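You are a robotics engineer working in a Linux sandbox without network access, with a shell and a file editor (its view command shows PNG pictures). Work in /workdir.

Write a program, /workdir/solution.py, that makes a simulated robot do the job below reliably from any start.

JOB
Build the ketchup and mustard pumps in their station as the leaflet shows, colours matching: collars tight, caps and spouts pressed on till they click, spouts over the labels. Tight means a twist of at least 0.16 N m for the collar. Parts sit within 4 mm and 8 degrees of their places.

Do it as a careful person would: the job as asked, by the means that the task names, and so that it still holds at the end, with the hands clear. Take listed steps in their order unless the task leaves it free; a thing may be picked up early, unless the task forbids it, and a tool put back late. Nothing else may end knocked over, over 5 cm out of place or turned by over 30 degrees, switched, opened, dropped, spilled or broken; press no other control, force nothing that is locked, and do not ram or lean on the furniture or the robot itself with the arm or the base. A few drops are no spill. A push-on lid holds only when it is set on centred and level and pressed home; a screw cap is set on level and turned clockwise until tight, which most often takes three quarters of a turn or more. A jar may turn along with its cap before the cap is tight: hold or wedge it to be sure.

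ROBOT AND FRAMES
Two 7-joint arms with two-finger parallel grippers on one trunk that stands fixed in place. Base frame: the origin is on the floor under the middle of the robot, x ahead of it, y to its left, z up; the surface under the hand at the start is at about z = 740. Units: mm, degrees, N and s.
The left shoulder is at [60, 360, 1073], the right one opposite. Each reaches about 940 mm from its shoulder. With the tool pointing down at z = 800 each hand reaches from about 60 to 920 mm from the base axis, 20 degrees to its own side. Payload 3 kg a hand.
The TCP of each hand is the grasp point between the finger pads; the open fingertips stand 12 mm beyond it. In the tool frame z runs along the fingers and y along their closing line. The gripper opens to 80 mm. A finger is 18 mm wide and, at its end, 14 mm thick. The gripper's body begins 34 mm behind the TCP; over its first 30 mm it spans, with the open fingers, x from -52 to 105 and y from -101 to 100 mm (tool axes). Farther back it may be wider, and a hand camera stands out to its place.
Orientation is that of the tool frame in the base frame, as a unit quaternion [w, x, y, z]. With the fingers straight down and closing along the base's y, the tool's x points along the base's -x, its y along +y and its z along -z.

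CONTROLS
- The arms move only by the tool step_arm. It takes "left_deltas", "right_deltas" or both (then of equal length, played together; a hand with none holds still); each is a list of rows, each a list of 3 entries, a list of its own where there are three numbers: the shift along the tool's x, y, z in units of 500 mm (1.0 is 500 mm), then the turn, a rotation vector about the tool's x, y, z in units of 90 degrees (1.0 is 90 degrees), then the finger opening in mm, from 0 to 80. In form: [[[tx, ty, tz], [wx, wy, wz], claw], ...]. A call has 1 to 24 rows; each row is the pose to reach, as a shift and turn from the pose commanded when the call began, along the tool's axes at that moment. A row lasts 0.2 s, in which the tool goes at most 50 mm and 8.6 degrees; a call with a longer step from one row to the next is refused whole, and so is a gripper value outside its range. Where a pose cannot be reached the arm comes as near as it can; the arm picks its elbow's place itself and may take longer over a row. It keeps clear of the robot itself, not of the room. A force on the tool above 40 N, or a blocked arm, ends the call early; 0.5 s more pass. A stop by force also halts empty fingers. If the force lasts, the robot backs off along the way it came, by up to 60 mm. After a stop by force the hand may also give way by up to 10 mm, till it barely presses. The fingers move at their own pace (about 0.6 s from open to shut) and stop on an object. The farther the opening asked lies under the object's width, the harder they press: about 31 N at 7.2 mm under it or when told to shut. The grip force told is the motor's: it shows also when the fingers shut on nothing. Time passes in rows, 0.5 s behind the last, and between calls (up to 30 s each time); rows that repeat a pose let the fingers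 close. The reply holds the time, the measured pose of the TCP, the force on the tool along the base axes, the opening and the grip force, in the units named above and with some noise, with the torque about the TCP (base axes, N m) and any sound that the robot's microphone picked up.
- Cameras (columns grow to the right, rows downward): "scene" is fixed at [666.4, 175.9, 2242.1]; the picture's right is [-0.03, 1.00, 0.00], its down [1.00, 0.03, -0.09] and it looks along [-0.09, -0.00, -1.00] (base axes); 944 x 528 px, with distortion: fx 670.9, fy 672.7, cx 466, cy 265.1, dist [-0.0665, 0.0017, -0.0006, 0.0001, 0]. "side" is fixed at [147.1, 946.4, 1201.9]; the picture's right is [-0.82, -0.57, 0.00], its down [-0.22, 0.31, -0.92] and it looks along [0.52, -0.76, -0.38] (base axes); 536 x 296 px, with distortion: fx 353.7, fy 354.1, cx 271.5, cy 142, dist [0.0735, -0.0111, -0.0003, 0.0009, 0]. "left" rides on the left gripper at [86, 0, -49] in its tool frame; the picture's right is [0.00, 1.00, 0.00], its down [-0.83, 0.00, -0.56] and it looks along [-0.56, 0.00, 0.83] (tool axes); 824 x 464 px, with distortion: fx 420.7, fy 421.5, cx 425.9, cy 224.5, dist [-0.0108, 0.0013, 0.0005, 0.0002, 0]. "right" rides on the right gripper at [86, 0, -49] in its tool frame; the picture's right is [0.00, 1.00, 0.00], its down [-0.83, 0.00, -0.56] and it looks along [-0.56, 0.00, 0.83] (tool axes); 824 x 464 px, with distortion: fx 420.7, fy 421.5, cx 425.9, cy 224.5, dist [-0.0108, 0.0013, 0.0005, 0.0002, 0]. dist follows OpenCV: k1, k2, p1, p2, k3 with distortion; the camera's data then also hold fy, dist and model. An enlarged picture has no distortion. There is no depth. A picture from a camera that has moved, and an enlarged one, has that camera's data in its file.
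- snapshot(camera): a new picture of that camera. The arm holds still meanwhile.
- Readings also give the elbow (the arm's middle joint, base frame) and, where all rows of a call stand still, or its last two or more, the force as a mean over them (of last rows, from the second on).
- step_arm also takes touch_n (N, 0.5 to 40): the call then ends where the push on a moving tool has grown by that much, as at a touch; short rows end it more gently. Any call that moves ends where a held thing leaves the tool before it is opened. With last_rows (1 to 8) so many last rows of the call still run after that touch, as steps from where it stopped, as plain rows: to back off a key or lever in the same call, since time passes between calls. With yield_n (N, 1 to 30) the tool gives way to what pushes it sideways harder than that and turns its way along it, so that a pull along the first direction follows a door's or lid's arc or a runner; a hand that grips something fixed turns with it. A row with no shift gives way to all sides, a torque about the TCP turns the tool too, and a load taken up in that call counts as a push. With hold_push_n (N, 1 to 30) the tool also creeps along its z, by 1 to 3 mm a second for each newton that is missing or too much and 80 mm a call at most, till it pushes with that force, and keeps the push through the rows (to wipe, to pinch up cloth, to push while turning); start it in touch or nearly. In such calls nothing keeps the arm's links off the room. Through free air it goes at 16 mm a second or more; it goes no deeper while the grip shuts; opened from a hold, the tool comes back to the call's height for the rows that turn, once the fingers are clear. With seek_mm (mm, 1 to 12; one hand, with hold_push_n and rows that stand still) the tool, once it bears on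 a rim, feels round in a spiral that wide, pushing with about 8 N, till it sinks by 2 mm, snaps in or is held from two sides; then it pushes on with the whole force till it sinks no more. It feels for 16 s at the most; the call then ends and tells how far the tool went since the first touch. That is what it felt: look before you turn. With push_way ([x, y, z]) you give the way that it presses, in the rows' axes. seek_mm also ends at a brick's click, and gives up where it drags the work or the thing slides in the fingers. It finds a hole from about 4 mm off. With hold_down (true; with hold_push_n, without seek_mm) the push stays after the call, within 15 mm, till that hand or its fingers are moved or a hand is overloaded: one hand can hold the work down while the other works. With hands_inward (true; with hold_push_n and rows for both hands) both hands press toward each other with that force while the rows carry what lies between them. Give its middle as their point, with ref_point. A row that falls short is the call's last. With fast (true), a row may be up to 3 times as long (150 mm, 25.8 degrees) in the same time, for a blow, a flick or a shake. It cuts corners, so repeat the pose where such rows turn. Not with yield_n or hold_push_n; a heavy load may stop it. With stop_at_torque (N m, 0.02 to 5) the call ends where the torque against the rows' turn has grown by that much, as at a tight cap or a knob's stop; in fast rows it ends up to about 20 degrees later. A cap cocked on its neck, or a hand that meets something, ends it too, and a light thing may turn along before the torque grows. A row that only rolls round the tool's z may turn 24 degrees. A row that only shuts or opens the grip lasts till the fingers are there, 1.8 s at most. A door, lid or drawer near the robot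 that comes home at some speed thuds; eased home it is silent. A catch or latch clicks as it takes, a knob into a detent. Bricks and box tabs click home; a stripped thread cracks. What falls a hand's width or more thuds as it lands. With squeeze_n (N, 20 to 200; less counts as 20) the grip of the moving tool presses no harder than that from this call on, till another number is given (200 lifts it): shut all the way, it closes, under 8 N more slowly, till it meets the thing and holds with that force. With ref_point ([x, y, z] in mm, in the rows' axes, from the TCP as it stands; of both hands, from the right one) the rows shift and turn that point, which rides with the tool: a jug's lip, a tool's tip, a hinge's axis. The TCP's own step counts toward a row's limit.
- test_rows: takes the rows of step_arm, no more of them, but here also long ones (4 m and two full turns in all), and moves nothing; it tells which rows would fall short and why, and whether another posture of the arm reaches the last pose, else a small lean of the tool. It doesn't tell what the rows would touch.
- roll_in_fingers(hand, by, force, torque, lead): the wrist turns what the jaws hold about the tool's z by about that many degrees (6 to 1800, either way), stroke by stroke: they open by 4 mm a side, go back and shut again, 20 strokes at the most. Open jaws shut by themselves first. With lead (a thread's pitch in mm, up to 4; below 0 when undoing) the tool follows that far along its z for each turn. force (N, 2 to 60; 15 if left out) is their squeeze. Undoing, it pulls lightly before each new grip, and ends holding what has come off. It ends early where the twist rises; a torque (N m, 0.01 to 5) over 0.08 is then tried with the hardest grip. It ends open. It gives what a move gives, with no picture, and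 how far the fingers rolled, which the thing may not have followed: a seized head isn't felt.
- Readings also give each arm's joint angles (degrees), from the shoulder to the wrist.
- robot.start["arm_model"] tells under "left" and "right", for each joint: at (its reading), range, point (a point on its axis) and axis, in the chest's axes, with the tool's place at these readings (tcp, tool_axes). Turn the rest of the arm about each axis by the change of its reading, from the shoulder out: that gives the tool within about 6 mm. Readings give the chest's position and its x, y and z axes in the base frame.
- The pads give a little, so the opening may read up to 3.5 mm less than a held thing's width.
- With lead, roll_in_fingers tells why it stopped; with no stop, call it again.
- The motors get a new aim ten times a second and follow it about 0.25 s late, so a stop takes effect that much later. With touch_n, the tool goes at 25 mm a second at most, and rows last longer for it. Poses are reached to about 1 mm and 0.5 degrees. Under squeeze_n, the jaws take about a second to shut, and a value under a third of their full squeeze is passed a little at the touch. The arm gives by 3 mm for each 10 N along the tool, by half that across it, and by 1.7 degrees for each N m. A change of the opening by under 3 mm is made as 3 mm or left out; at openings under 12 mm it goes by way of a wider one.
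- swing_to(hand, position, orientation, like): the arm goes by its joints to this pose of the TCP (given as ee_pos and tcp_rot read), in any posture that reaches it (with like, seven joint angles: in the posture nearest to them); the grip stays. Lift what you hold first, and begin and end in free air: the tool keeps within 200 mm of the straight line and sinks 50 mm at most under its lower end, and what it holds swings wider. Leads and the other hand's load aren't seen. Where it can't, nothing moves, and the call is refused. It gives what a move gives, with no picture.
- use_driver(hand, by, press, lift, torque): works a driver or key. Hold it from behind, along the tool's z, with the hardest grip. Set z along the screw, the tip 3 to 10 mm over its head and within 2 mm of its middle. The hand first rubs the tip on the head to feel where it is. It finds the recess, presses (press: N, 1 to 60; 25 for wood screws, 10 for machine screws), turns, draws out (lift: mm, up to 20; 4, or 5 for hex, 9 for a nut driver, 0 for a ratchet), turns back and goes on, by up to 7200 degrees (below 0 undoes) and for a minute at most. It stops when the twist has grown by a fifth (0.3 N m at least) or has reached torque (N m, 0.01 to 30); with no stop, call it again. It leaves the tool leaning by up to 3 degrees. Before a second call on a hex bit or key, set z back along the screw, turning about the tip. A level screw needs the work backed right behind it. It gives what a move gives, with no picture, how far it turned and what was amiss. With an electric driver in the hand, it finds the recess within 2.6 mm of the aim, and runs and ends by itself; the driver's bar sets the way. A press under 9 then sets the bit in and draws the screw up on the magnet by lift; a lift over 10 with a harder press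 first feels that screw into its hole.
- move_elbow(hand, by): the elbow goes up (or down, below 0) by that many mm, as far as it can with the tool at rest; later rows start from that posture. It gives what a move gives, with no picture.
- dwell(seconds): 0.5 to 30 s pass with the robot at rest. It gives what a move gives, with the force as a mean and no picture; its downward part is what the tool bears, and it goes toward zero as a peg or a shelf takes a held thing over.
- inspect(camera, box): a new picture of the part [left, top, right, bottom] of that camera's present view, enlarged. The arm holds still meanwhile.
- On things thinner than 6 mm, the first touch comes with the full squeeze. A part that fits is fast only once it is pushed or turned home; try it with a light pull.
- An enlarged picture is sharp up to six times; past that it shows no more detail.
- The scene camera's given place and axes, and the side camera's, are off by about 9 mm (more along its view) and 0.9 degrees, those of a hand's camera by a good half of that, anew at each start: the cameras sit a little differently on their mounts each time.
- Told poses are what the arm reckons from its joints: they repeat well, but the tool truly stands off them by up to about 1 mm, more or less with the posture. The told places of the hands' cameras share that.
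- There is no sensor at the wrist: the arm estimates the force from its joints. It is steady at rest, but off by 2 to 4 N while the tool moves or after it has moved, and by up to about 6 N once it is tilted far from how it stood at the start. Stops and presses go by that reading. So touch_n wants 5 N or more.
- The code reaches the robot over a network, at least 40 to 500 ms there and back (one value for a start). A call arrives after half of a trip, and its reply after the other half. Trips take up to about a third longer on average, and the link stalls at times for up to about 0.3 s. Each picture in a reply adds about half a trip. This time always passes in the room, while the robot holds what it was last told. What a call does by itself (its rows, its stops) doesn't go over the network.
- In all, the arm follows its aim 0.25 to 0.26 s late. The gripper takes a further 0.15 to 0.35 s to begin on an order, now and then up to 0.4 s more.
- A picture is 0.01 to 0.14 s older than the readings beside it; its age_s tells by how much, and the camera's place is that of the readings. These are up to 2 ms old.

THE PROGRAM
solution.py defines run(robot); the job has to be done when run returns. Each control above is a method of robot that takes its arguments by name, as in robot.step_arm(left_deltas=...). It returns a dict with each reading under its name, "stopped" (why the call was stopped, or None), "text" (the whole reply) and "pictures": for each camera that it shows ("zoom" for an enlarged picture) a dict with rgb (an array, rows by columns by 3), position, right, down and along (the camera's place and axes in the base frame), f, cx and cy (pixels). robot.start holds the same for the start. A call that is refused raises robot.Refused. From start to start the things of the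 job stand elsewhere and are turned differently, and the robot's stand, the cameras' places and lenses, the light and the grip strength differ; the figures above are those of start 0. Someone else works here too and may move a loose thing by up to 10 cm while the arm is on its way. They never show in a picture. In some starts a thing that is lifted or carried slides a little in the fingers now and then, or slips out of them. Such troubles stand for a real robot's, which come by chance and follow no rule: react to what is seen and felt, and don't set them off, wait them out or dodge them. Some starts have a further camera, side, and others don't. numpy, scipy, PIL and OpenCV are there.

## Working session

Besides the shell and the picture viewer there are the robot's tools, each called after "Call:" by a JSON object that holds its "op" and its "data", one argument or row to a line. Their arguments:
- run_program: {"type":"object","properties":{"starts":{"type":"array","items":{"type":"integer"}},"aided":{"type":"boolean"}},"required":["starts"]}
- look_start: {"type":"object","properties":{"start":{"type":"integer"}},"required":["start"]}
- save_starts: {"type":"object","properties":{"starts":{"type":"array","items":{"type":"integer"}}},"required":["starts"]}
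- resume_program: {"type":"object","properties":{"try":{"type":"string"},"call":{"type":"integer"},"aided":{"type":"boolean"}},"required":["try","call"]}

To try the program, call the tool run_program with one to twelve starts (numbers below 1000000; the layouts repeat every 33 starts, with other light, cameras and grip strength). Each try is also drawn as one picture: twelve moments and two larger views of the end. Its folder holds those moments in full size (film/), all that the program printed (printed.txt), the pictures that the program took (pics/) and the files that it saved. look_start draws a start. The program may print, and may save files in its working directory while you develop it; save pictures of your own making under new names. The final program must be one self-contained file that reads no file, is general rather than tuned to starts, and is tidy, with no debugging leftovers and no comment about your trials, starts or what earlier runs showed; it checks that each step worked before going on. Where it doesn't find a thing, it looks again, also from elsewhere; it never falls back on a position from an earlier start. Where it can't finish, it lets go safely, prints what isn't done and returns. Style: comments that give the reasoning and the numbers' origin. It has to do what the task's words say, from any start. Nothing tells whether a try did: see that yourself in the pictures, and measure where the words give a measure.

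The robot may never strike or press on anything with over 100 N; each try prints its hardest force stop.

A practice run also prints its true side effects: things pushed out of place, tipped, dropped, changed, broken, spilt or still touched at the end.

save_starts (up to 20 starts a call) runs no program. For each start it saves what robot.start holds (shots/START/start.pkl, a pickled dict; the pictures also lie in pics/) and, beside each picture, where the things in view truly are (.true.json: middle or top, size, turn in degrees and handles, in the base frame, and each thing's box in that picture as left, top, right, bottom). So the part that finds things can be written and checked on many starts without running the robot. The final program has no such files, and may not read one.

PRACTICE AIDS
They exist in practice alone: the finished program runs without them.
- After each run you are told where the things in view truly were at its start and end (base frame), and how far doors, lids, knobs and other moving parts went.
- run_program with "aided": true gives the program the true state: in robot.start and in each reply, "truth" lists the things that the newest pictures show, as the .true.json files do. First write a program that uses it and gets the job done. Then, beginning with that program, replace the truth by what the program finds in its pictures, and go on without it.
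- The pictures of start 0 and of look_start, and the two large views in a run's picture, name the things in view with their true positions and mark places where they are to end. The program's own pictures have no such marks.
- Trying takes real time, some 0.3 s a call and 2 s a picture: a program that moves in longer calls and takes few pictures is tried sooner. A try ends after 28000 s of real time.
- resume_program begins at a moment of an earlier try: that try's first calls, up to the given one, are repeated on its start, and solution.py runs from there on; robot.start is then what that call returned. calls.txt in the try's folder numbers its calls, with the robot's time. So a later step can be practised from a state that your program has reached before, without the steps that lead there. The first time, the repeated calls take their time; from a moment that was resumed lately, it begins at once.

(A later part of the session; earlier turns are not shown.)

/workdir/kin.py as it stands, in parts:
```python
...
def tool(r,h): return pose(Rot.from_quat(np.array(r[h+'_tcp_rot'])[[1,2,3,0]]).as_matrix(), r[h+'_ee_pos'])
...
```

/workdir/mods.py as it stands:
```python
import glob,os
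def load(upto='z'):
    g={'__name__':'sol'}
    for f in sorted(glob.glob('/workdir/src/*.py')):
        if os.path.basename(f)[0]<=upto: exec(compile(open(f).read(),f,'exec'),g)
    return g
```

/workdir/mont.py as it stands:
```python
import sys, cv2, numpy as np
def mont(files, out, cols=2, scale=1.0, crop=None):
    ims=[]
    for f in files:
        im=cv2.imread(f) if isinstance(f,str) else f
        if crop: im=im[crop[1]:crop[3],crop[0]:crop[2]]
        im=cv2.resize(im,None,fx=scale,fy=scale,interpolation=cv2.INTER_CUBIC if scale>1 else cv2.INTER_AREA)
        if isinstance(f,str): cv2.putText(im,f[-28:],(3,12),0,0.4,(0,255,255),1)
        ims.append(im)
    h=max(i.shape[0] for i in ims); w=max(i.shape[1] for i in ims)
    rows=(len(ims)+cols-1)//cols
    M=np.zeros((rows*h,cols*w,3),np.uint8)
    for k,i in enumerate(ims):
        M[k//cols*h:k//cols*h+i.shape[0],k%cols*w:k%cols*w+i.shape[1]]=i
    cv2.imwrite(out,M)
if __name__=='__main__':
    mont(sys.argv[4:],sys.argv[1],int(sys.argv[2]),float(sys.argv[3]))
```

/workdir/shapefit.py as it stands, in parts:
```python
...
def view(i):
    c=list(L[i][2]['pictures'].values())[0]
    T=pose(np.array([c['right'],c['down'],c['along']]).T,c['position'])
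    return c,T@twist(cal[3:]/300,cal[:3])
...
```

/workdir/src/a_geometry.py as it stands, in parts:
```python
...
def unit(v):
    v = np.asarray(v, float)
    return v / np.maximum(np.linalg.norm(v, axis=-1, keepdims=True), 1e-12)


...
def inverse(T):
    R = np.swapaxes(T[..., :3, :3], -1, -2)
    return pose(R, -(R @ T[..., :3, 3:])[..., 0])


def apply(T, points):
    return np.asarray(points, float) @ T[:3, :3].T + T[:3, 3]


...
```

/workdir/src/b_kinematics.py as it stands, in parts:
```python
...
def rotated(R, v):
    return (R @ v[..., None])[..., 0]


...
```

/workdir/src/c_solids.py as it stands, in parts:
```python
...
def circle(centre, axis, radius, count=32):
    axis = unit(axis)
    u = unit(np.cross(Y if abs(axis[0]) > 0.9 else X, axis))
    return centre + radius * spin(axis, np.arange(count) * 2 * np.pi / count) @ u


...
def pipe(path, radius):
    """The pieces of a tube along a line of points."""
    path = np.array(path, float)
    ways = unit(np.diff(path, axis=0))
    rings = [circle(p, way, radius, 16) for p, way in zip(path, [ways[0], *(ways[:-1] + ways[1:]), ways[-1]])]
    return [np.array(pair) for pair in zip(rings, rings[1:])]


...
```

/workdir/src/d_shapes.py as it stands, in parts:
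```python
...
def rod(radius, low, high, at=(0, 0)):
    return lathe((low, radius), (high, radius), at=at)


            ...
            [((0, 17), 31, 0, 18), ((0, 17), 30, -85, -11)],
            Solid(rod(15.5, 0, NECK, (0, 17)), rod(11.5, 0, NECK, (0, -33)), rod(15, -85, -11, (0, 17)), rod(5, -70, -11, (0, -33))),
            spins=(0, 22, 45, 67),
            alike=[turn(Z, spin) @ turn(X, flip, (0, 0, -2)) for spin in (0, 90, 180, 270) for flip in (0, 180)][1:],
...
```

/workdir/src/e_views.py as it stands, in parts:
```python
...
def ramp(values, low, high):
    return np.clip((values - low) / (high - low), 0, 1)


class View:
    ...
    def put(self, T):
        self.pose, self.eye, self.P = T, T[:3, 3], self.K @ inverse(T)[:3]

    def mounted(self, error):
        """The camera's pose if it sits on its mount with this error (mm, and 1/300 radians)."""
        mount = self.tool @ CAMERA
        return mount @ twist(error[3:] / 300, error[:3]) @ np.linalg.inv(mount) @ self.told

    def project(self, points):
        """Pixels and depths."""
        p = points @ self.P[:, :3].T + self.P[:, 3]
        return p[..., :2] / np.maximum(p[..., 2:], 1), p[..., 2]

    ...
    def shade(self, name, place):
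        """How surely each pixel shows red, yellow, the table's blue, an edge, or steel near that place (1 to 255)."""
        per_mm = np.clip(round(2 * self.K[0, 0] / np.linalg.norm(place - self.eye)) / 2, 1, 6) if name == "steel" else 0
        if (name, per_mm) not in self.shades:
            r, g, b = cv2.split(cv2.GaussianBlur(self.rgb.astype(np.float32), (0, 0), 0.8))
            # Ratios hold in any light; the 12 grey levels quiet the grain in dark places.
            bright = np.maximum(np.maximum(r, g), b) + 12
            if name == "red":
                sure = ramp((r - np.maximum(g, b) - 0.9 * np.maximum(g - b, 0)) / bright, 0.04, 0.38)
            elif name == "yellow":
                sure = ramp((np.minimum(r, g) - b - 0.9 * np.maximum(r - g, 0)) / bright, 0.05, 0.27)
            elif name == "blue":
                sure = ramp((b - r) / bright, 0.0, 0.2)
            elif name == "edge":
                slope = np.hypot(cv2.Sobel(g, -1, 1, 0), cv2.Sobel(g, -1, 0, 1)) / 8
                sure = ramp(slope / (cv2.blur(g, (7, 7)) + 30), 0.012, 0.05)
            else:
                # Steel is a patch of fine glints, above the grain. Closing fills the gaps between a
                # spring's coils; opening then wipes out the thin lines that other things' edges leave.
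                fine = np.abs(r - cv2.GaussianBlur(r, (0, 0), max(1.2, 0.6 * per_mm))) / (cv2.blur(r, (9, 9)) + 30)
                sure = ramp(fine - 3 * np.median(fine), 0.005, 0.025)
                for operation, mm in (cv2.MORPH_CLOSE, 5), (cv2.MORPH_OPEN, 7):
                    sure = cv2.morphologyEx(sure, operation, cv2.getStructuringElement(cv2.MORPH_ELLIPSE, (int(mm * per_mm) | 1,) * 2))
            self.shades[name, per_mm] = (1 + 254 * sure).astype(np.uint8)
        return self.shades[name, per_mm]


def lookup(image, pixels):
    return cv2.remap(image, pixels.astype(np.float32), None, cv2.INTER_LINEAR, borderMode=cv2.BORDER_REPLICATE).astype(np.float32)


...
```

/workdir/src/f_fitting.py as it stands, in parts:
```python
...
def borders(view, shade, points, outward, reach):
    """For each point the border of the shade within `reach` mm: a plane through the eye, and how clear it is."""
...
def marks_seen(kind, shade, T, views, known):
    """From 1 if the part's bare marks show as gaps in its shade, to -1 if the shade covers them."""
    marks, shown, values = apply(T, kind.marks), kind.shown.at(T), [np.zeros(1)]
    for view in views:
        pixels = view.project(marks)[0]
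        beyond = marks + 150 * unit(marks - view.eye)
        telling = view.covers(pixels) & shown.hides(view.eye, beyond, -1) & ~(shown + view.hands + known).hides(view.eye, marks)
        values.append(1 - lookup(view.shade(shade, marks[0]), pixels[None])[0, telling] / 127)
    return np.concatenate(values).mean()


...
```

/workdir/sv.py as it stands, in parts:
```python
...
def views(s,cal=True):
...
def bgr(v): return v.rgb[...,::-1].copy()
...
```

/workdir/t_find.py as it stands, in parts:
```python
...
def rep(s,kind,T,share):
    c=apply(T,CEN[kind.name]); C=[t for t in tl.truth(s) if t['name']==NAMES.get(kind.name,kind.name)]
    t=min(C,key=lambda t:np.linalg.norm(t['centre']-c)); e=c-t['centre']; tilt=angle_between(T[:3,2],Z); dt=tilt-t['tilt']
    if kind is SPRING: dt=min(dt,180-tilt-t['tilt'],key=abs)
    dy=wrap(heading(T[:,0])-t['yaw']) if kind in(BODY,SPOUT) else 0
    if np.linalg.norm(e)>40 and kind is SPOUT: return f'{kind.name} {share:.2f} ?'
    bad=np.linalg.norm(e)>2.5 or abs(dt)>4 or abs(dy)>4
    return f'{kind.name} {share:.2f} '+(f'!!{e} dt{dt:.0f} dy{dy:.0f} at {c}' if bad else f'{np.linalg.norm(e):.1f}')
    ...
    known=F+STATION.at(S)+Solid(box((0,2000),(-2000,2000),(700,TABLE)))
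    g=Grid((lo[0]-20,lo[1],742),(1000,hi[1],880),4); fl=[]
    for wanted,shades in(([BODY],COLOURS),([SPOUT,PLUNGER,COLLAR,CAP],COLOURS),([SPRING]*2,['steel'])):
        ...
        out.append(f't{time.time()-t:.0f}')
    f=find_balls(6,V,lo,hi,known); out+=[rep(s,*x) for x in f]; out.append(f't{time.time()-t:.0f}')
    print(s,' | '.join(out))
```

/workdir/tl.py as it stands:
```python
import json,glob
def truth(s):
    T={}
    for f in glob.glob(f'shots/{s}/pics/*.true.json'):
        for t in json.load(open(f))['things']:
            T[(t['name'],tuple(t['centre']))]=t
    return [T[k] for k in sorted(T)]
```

View /workdir/tmp/m.png

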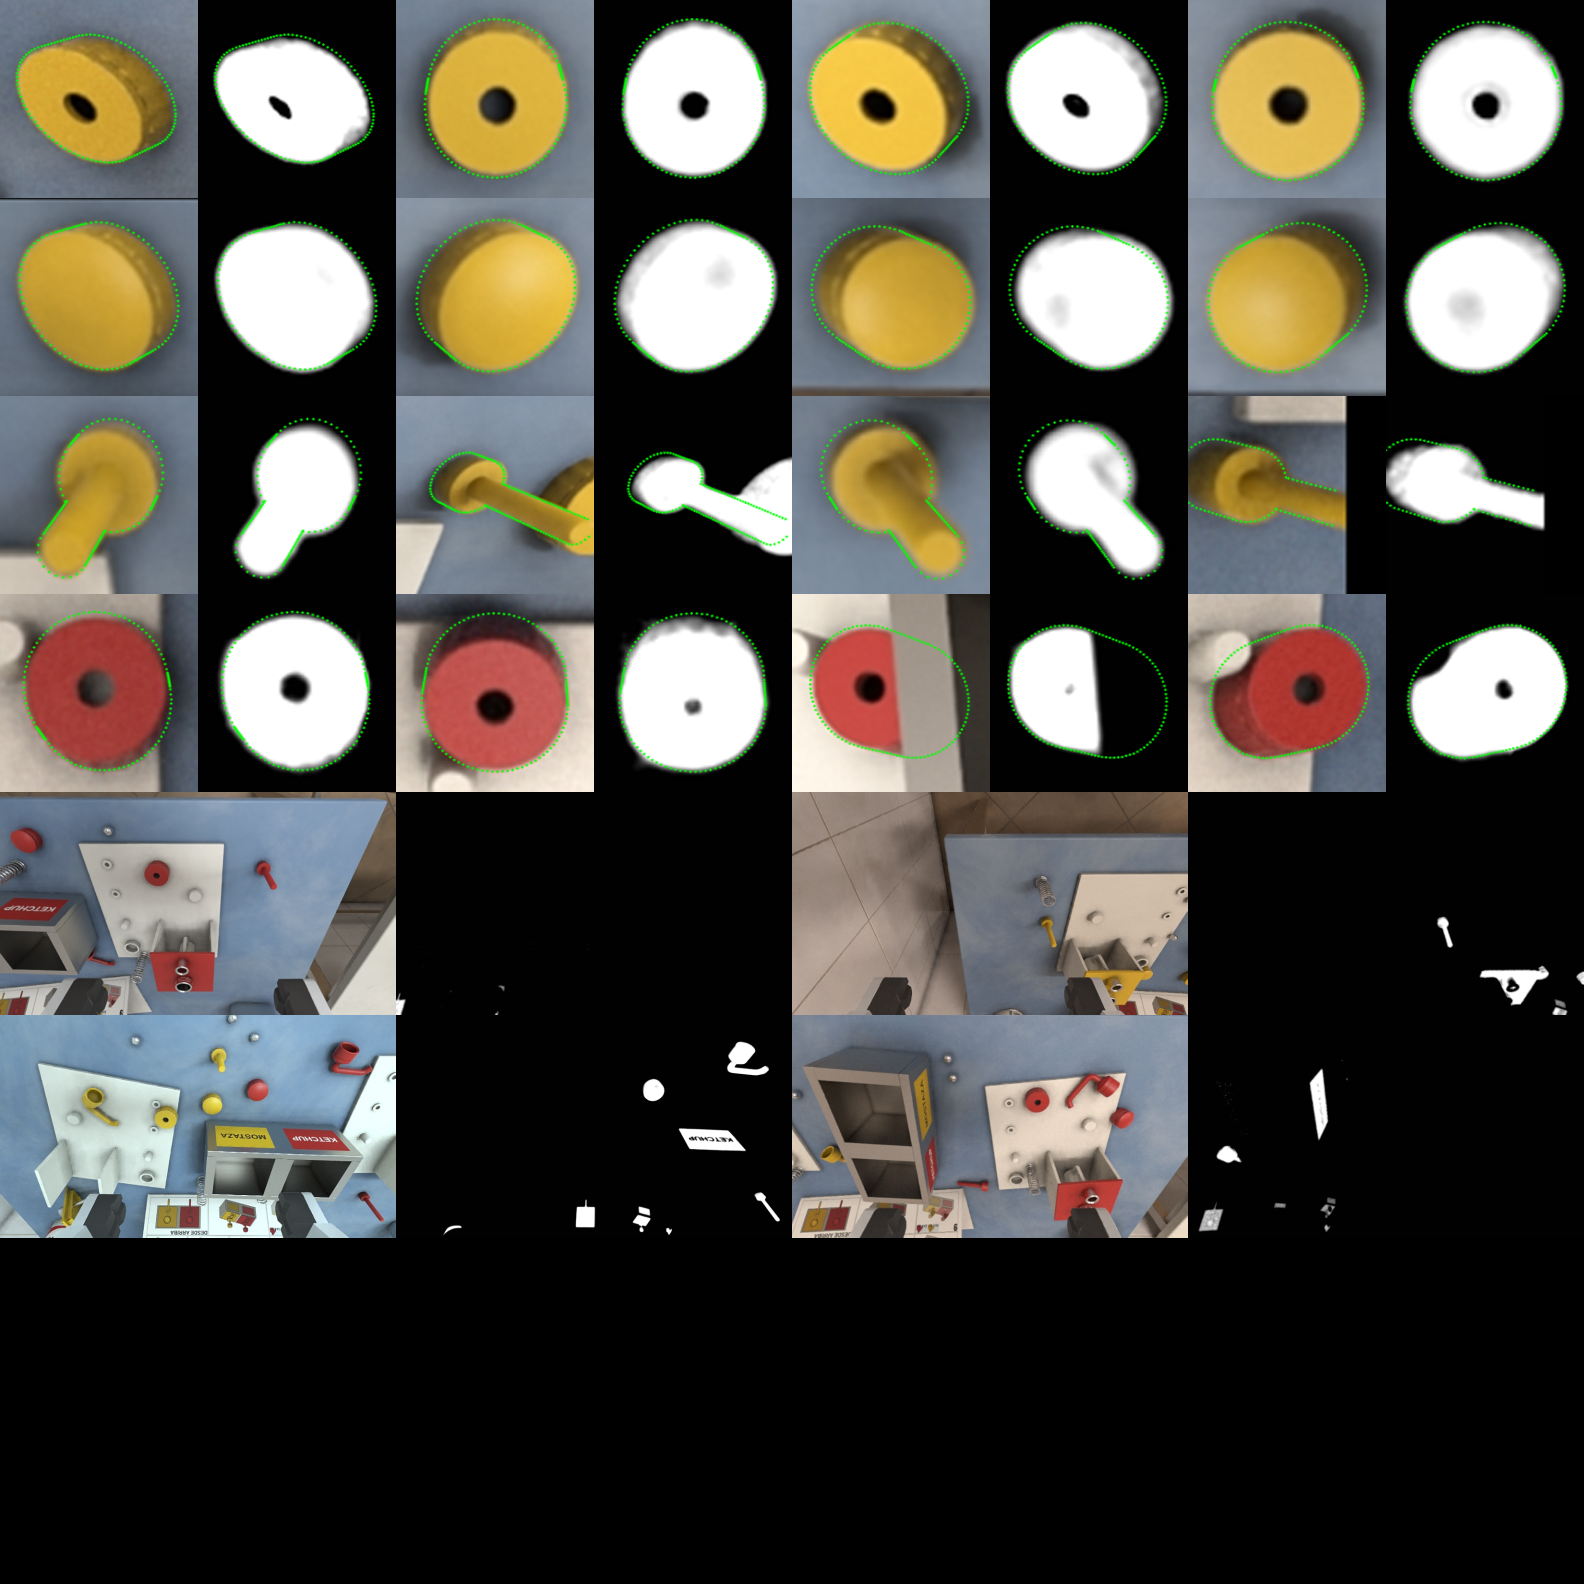

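```bash
cd /workdir; python - <<'E'
p='src/f_fitting.py'; s=open(p).read()
s=s.replace("""        values.append(1 - lookup(view.shade(shade, marks[0]), pixels[None])[0, telling] / 127)
""","""        lit = ramp(lookup(view.rgb, pixels[None])[0].max(1), 30, 70)
        values.append((1 - lit * lookup(view.shade(shade, marks[0]), pixels[None])[0] / 127)[telling])
""")
open(p,'w').write(s)
p='src/d_shapes.py'; s=open(p).read()
s=s.replace("rod(15, -85, -11, (0, 17)), rod(5, -70, -11, (0, -33))),","rod(15, -85, -11, (0, 17)),\n                  *pipe([(0, -33, -11), (0, -33, -70), (0, 3, -76)], 5)),")
open(p,'w').write(s)
E
sed -i 's/(1000,hi\[1\],880)/(965,hi[1],880)/; s/find_balls(6,V,lo,hi,known)/find_balls(5,V,lo,(955,hi[1]),known)/; s/abs(dt)>4/abs(dt)>6/; s/norm(e)>2.5/norm(e)>3/' t_find.py
(python t_find.py 0 1 2 3 4 5 > tmp/o1 &  python t_find.py 6 7 8 9 10 > tmp/o2; wait); cat tmp/o1 tmp/o2 | sed 's/table.*station/st/'
```

```text
0 st [-0.5  0.9] 0.4 t2 | body 0.95 0.5 | body 0.93 1.5 | t5 | collar 0.89 !![-0.2 -0.2  1.4] dt6 dy0 at [457.8 467.8 750.4] | spout 0.85 !![-1.   0.3  0.3] dt-1 dy5 at [558.  495.3 760.3] | MISSING red 2 | cap 0.93 !![-0.1  0.8 -0.5] dt7 dy0 at [ 822.9 -100.2  750.5] | collar 0.93 0.6 | spout 0.87 ? | MISSING yellow 1 | t11 | spring 0.55 1.1 | spring 0.54 0.7 | t13 | ball 0.62 0.7 | ball 0.51 !![0.5 1.1 0. ] dt-76 dy0 at [684.5 -31.9 755. ] | ball 0.44 0.9 | ball 0.40 !![-109.    92.5   -8. ] dt-76 dy0 at [575.   59.5 747. ] | ball 0.39 1.1 | t18
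1 st [-0.3 -0.7] 0.4 t2 | body 0.78 2.0 | body 0.74 2.5 | t7 | plunger 0.91 1.1 | cap 0.86 1.3 | spout 0.86 0.8 | collar 0.78 2.4 | collar 0.77 !![ 1.8 -1.9 -1.8] dt3 dy0 at [ 679.8 -196.9  755.2] | cap 0.73 2.0 | spout 0.64 ? | MISSING yellow 1 | t12 | spring 0.66 1.8 | spring 0.64 1.9 | t14 | ball 0.53 2.6 | ball 0.45 1.3 | ball 0.39 !![-2.4 -2.2  0. ] dt0 dy0 at [476.6 167.8 747. ] | ball 0.38 !![ -8.8 179.1   0. ] dt0 dy0 at [488.2 -75.9 747. ] | ball 0.38 2.1 | t19
2 st [-1.3 -0.9] -0.5 t2 | body 0.83 !![-0.4 -0.5 -3.1] dt-1 dy1 at [629.6 552.5 776.9] | body 0.91 !![ 0.5 -1.9 -2.5] dt-0 dy-0 at [ 856.5 -278.9  794.5] | t6 | collar 0.97 !![-0.4 -0.6 -3. ] dt1 dy0 at [628.6 440.4 754. ] | plunger 0.88 1.7 | cap 0.87 1.0 | spout 0.83 2.2 | collar 0.92 3.0 | cap 0.89 2.7 | plunger 0.88 1.6 | spout 0.85 ? | t11 | spring 0.63 !![ 2.9 -0.9 -2.3] dt-0 dy0 at [ 516.9 -237.9  748.7] | spring 0.50 !![-2.1 -0.8 -4.5] dt1 dy0 at [586.9 377.2 778.5] | t13 | ball 0.67 !![ 1.4 -0.4  0. ] dt-97 dy0 at [814.4  -5.4 747. ] | ball 0.45 1.5 | ball 0.42 !![  10.8 -288.9    8. ] dt-97 dy0 at [ 823.8 -293.9  755. ] | ball 0.40 1.9 | ball 0.40 !![-180.9    3.9    0. ] dt0 dy0 at [679.1 552.9 747. ] | t18
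3 st [ 0.3 -0.7] -0.2 t1 | body 0.88 2.3 | body 0.90 1.2 | t5 | cap 0.97 1.6 | collar 0.95 2.4 | spout 0.88 !![ 1.  -0.6 -1.4] dt-3 dy36 at [708.  528.4 752.6] | MISSING red 1 | collar 0.89 1.0 | cap 0.88 1.6 | spout 0.83 ? | MISSING yellow 1 | t11 | spring 0.50 1.0 | spring 0.50 1.1 | t13 | ball 0.50 0.9 | ball 0.45 1.2 | ball 0.43 1.0 | ball 0.41 0.8 | ball 0.38 !![116.1 101.6   0. ] dt0 dy0 at [868.1  17.6 747. ] | t19
4 st [-0.2 -0.7] 0.2 t2 | body 0.77 1.5 | body 0.97 0.8 | t7 | collar 0.94 1.6 | spout 0.87 2.4 | plunger 0.78 !![-0.1  0.1  3.5] dt1 dy0 at [761.9 -41.9 780.5] | cap 0.72 !![ 0.1 -0.3  2.8] dt9 dy0 at [732.1  50.7 753.8] | cap 0.94 1.7 | collar 0.93 1.2 | spout 0.91 ? | MISSING yellow 1 | t13 | spring 0.61 !![ 0.1 -2.9 -2.2] dt1 dy0 at [791.1 437.1 772.8] | spring 0.61 !![ 0.1 -3.1 -1.3] dt1 dy0 at [791.1 436.9 773.7] | t14 | ball 0.53 0.1 | ball 0.47 0.9 | ball 0.45 0.6 | ball 0.38 1.4 | ball 0.37 !![-214.1 -297.3    8. ] dt0 dy0 at [ 532.9 -395.3  755. ] | t19
5 st [-0.9  0. ] -0.6 t2 | body 0.82 1.7 | body 0.82 1.8 | t6 | collar 0.91 2.8 | cap 0.87 1.5 | spout 0.80 2.0 | MISSING red 1 | collar 0.88 1.8 | spout 0.86 ? | cap 0.85 1.5 | plunger 0.81 1.4 | t12 | spring 0.58 1.2 | spring 0.57 0.6 | t13 | ball 0.52 !![82.2 46.1  8. ] dt0 dy0 at [ 725.2 -461.9  755. ] | ball 0.47 0.6 | ball 0.46 1.0 | ball 0.46 !![148.1  28.5   0. ] dt0 dy0 at [ 719.1 -154.5  747. ] | ball 0.45 0.9 | t18
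6 st [-0.4 -0.3] -0.1 t2 | body 0.95 1.6 | body 0.74 3.0 | t6 | cap 0.98 1.2 | collar 0.92 1.8 | spout 0.82 !![-0.4 -1.1 -0.2] dt2 dy-6 at [525.6 549.9 759.8] | MISSING red 1 | cap 0.71 1.5 | spout 0.66 ? | plunger 0.47 !![248.  -45.2  49.9] dt89 dy0 at [ 775.  -212.2  834.9] | MISSING yellow 1 | t11 | spring 0.57 1.1 | spring 0.56 1.1 | t13 | ball 0.48 !![-2.4 -4.7  0. ] dt0 dy0 at [703.6 636.3 747. ] | ball 0.48 2.9 | ball 0.43 2.9 | ball 0.42 !![264.1  59.4   0. ] dt0 dy0 at [808.1  61.4 747. ] | ball 0.37 !![262.1  73.2   0. ] dt0 dy0 at [806.1  75.2 747. ] | t19
7 st [ 0.3 -0.6] -0.2 t2 | body 0.93 2.5 | body 0.76 2.1 | t7 | collar 0.94 !![ 1.5 -0.8 -3. ] dt5 dy0 at [546.5 291.2 754. ] | cap 0.84 0.7 | spout 0.75 1.4 | MISSING red 1 | collar 0.97 0.6 | cap 0.88 0.4 | plunger 0.78 1.1 | spout 0.76 ? | t13 | spring 0.51 1.0 | spring 0.48 1.0 | t15 | ball 0.60 0.5 | ball 0.59 0.8 | ball 0.55 !![ 374.4 -222.1    0. ] dt0 dy0 at [ 853.4 -442.1  747. ] | ball 0.53 0.8 | ball 0.45 1.6 | t20
8 st [-0.   0.3] 0.2 t2 | body 0.88 1.9 | body 0.96 0.9 | t5 | cap 0.94 0.3 | plunger 0.93 1.0 | collar 0.90 0.6 | spout 0.88 0.4 | cap 0.95 1.2 | collar 0.94 0.7 | spout 0.88 ? | MISSING yellow 1 | t11 | spring 0.70 2.7 | spring 0.70 2.7 | t13 | ball 0.59 1.2 | ball 0.51 1.1 | ball 0.49 0.8 | ball 0.45 !![ -43.1 -290.5   -8. ] dt0 dy0 at [ 565.9 -330.5  747. ] | ball 0.41 !![-58.5 218.8  -8. ] dt0 dy0 at [550.5 178.8 747. ] | t18
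9 st [-0.2 -1.7] 0.4 t2 | body 0.92 !![ 0.1 -2.1 63. ] dt180 dy-0 at [720.1 442.9 870. ] | body 0.74 !![-0.5 -0.9  0.7] dt0 dy90 at [ 900.5 -317.9  777.7] | t7 | collar 0.90 !![ 0.4 -1.9  0.3] dt6 dy0 at [554.4 399.1 757.3] | spout 0.82 2.3 | cap 0.77 1.6 | plunger 0.70 !![ 0.  -2.1  3.5] dt1 dy0 at [547.  583.9 780.5] | collar 0.93 1.3 | spout 0.88 ? | cap 0.85 1.7 | plunger 0.77 !![0.1 0.1 4.6] dt1 dy0 at [506.1 -36.9 781.6] | t12 | spring 0.60 1.1 | spring 0.59 0.8 | t14 | ball 0.51 1.8 | ball 0.48 !![285.7  10.5   8. ] dt0 dy0 at [769.7 340.5 755. ] | ball 0.44 1.6 | ball 0.43 0.9 | ball 0.43 !![ 319.1 -281.5    0. ] dt0 dy0 at [ 879.1 -333.5  747. ] | t20
10 st [-0.6 -0.4] 0.3 t2 | body 0.95 1.7 | body 0.92 1.3 | t6 | collar 0.94 0.7 | cap 0.92 1.1 | spout 0.89 1.6 | MISSING red 1 | collar 0.92 0.2 | cap 0.90 0.9 | spout 0.84 ? | MISSING yellow 1 | t11 | spring 0.70 1.4 | spring 0.69 1.4 | t13 | ball 0.46 0.3 | ball 0.45 2.6 | ball 0.45 1.6 | ball 0.44 !![261.4  91.2   0. ] dt0 dy0 at [ 819.4 -217.8  755. ] | ball 0.43 1.9 | t18
```

```bash
cd /workdir; cat > t1.py <<'E'
from sv import *
ims=[]
for s,h in((2,0),(9,12),(0,0)):
    V=views(s)[h:h+12]; v=V[0]
    med=np.median([bgr(w) for w in V],0).astype(np.uint8); e=np.percentile([w.shade('edge',w.eye+1) for w in V],20,axis=0).astype(np.uint8)
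    for src in(cv2.convertScaleAbs(med,alpha=1.6),cv2.cvtColor(e,cv2.COLOR_GRAY2BGR)):
      for sg in(-1,1):
        c=v.project(apply(v.tool,[0,sg*47,6]))[0]; k=3.0; M=np.array([[k,0,200-k*c[0]],[0,k,170-k*c[1]]]); im=cv2.warpAffine(src,M,(400,340),flags=cv2.INTER_CUBIC)
        for p in box((-9,9),(40,54),(-7,12)).reshape(-1,3)*[1,sg,1]:
            q=v.project(apply(v.tool,p))[0]@M[:,:2].T+M[:,2]; cv2.circle(im,tuple(map(int,q)),3,(0,255,0) if p[0]>0 else (0,0,255),-1)
        ims.append(im)
mont(ims,'tmp/m.png',4,1)
E
python t1.py
```

```text
(no output)
```

View /workdir/tmp/m.png

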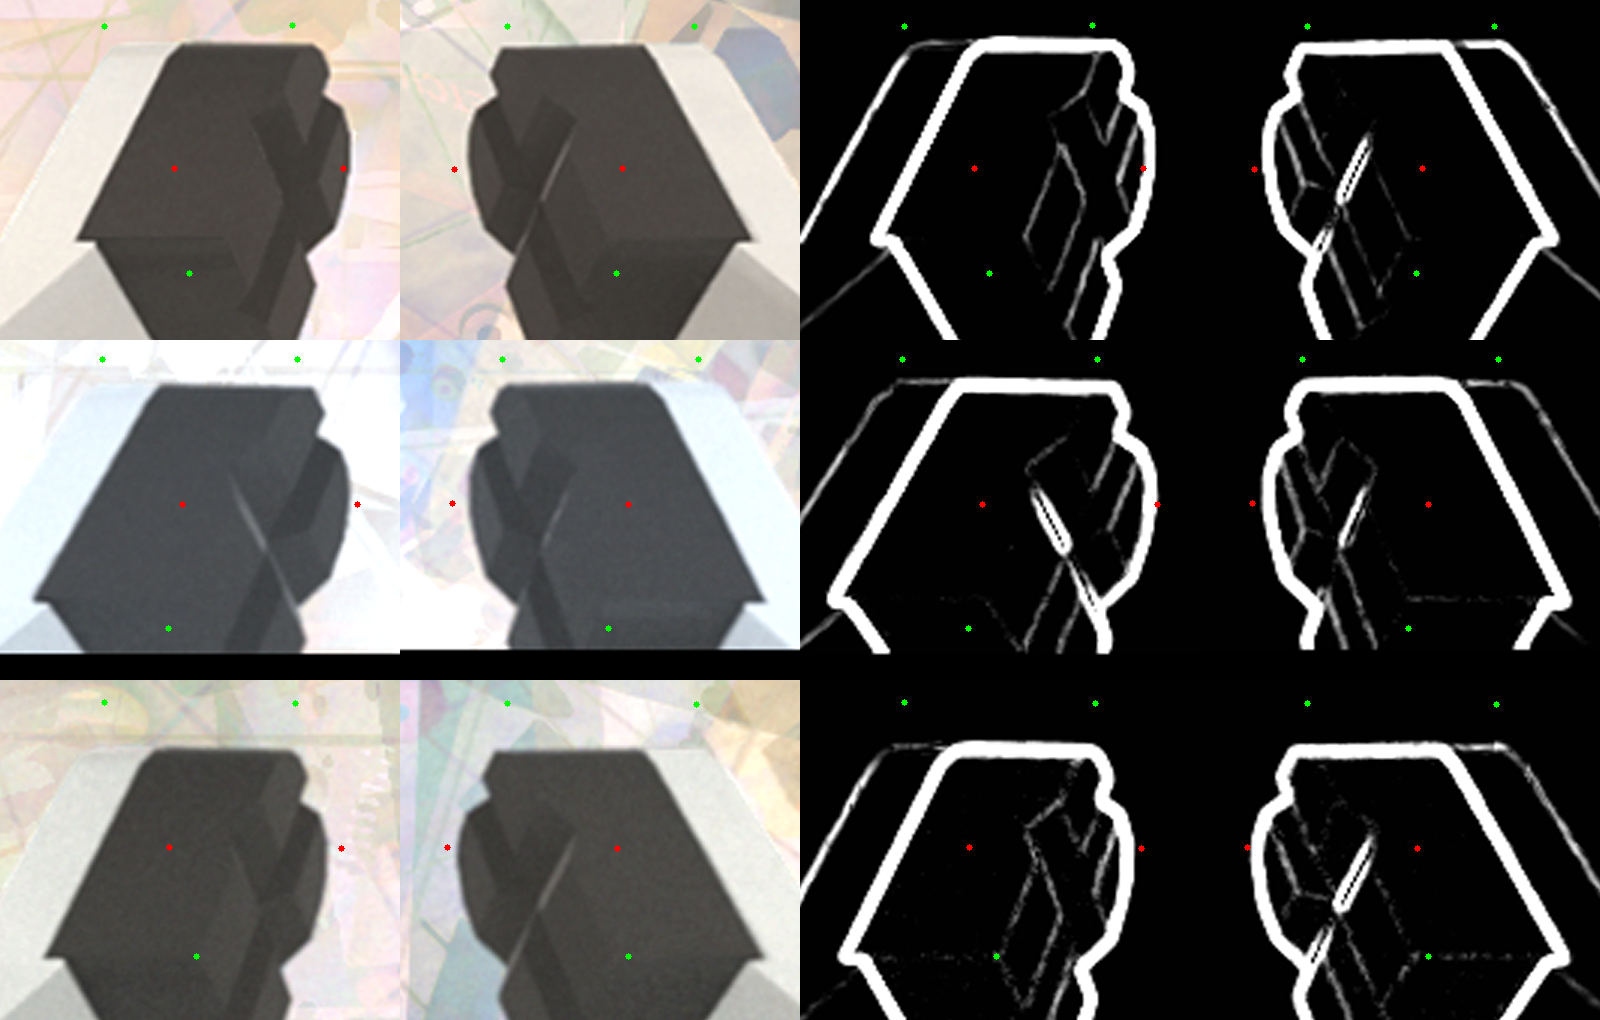

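```bash
cd /workdir; python - <<'E'
p='src/e_views.py'; s=open(p).read()
s=s.replace('''            elif name == "edge":''','''            elif name == "dark":
                sure = ramp(-bright, -160, -20)
            elif name == "edge":''')
s=s.replace("the table's blue, an edge, or steel","the table's blue, dark, an edge, or steel")
open(p,'w').write(s)
E
cat > src/h_calibration.py <<'E'
# ----------------------------------------------------------------------------------------------
# Calibration. The hand cameras sit up to 10 mm and a degree off their told places; the fits of
# the job want 1 mm.
# ----------------------------------------------------------------------------------------------

# The black pads' outline with the fingers open, in the tool frame: the tip's edge and the outer edge
# on the camera's side, each point with the direction that leads off the pad.
PAD_POINTS = np.array([[9, side * y, z] for side in (1, -1) for y, z in
                       [(y, PADZ) for y in (42, 44, 46)] + [(PADY, z) for z in (0, 3, 6)]])
PAD_OUTWARD = np.array([way for side in (1, -1) for way in [Z] * 3 + [side * Y] * 3])


def matched_spots(views):
    """Pixels that show the same spot in two views (SIFT, ratio test): both view numbers and both pixels."""
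    spots = []
    for view in views:
        mask = np.full(view.size[::-1], 255, np.uint8)
        for piece in view.hands.pieces:
            cv2.fillConvexPoly(mask, cv2.convexHull(view.project(piece.reshape(-1, 3))[0].astype(np.int32)), 0)
        points, looks = cv2.SIFT_create(1200, contrastThreshold=0.02, enable_precise_upscale=True).detectAndCompute(
            cv2.cvtColor(view.rgb, cv2.COLOR_RGB2GRAY), cv2.erode(mask, np.ones((61, 61))))
        spots.append((np.array([[*p.pt, 1] for p in points]), looks))
    matches = []
    for i, (pixels, looks) in enumerate(spots):
        for j, (others, other_looks) in enumerate(spots[:i]):
            if min(len(pixels), len(others)) > 2 and np.linalg.norm(views[i].eye - views[j].eye) > 40:
                unlike = np.sum(looks ** 2, 1)[:, None] + np.sum(other_looks ** 2, 1) - 2 * looks @ other_looks.T
                best, second = np.partition(unlike, 1, axis=1)[:, :2].T
                # The 80 best of each pair, or the leaflet's views would outweigh all others.
                matches += [(i, j, pixels[k], others[np.argmin(unlike[k])]) for k in np.argsort(best / second)[:80] if best[k] < 0.55 * second[k]]
    return [np.array(column) for column in zip(*matches)]


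def calibrate(views):
    """Each camera's error on its mount: with it, the lines of sight to one spot meet, and the open
    fingers show where they are."""
    first, second, a, b = matched_spots(views)

    def poses(errors):
        return np.array([view.mounted(errors[:6] if view.side == "left" else errors[6:]) for view in views])

    def misses(T):
        M = T[:, :3, :3] @ np.linalg.inv([view.K for view in views])
        one, other, base = unit(rotated(M[first], a)), unit(rotated(M[second], b)), unit(T[first, :3, 3] - T[second, :3, 3])
        spread = np.sqrt(np.sum(np.cross(one, base) ** 2 + np.cross(other, base) ** 2, 1))
        return views[0].K[0, 0] * np.sum(np.cross(one, other) * base, 1) / spread

    def residuals(errors):
        T = poses(errors)
        # A mm at the pads is five pixels.
        at_pads = [5 * np.sum((planes @ inverse(T[k]) @ views[k].tool) * np.c_[PAD_POINTS, np.ones(len(planes))], 1) for k, planes in pads]
        return np.concatenate([misses(T), 0.05 * errors, *at_pads])

    errors, pads = np.zeros(12), []
    for scale in 8, 3, 1.5, 1, 0.5:
        keep = np.abs(misses(poses(errors))) < 5 * scale
        first, second, a, b = first[keep], second[keep], a[keep], b[keep]
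        errors = least_squares(residuals, errors, loss="cauchy", f_scale=scale, ftol=1e-4).x
        pads = []
        for k, (view, T) in enumerate(zip(views, poses(errors))):
            view.put(T)
            points = apply(view.tool, PAD_POINTS)
            outward = unit(view.project(apply(view.tool, PAD_POINTS + PAD_OUTWARD))[0] - view.project(points)[0])
            planes, clarity = borders(view, "dark", points, outward, 3)
            pads += [(k, planes @ T * clarity[:, None] * PADW)] if scale < 8 else []
    return {"left": errors[:6], "right": errors[6:]}
E
cat > t_cal.py <<'E'
import builtins,sys
builtins.PADZ,builtins.PADY,builtins.PADW=map(float,sys.argv[1:4])
from sv import *
R=[]
for s in map(int,sys.argv[4:]):
    V=views(s,False); t=time.time(); C=calibrate(V); pickle.dump(C,open(f'tmp/cal{s}.pkl','wb'))
    for h in('left','right'):
        E=[]
        for v in V:
            if v.side==h:
                P=apply(v.tool,PAD_POINTS); o=unit(v.project(apply(v.tool,PAD_POINTS+PAD_OUTWARD))[0]-v.project(P)[0]); pl,c=borders(v,'dark',P,o,3)
                E.append(-(np.sum(pl[:,:3]*P,1)+pl[:,3])/np.sum(pl[:,:3]*(PAD_OUTWARD@v.tool[:3,:3].T),1))
        R.append(np.median(E,0).reshape(4,3).mean(1))
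    print(s,C['left'],C['right'],np.round(R[-2],1),np.round(R[-1],1),'%.0f'%(time.time()-t))
print(np.mean(R,0).round(2).tolist(),np.std(R,0).round(2).tolist())
E
python t_cal.py 10 48.7 0 0 1 2 3 4 5 6 7 8 9 10
```

```text
0 [-4.1  1.3  0.1 -0.1  1.4 -1.5] [-3.7  3.6 -5.9 -1.4  2.   1.2] [-1.8  0.3 -1.5  0.1] [0.5 0.9 0.7 0.7] 4
1 [ 0.  -4.3  7.2  1.9 -0.7  0.5] [-2.3 -2.7  9.4  0.6  1.6  2.6] [-0.9 -0.4 -1.2  0. ] [0.5 1.1 0.6 1.6] 4
2 [-2.2  1.  -1.5 -2.8  1.4  0.1] [ 1.3  0.4  6.5  0.8  1.  -1.2] [0.3 0.9 0.5 0.2] [1.5 0.7 1.2 2.1] 4
3 [-5.3  0.   6.  -1.4 -0.5 -0.4] [ 2.1  2.8 10.9  0.6 -0.9  2.2] [0.3 0.8 0.3 0.3] [-0.8 -0.3 -0.7 -0. ] 4
4 [ 1.2 -1.5 -7.8  2.7  1.9 -1.6] [ 0.8  3.2 -7.8  3.3 -2.6 -0.7] [-1.4 -0.3 -1.2  0. ] [-1.1  1.2 -1.1 -0.3] 5
5 [ 4.9 -6.8 -0.5  2.3  2.2 -0.6] [-2.3  4.2  5.1 -1.4  1.9 -1.5] [0.3 1.9 0.4 0.2] [-0.4  0.9 -0.2  0.4] 5
6 [-1.6  3.8  5.  -0.1  0.2  1. ] [ 4.2 -7.  -5.6 -0.1 -1.5  0.9] [-1.  -0.6 -0.8  1.3] [3.5 1.8 3.6 1.5] 5
7 [-1.6 -0.5 -7.3  0.7 -0.4 -2.7] [ 2.7 -2.7 -6.7  0.6  1.4  1.8] [ 1.1  2.1  1.2 -1. ] [-1.   1.4 -1.1 -0.6] 5
8 [ 5.4 -1.9 -2.2  0.5 -1.4 -1.5] [ 4.7 -5.7 -4.7  1.1 -0.5  0.1] [0.1 0.9 0.2 0.1] [-0.7  0.8 -0.6  0.5] 4
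9 [ 6.1 -2.3  3.8 -0.9  1.4 -0.4] [ 4.  -0.6  2.8  1.4 -1.2 -0.5] [-1.5  0.3 -1.   0.9] [0.4 1.3 0.2 0.6] 4
10 [ 1.7 -1.2 -2.6  1.1  1.9 -1.1] [ 1.7 -1.2 13.4 -1.   1.8 -1.5] [-0.4  0.3 -0.6  0.1] [0.5 0.7 0.6 0.2] 4
[-0.1, 0.75, -0.02, 0.41] [1.16, 0.71, 1.13, 0.71]
```

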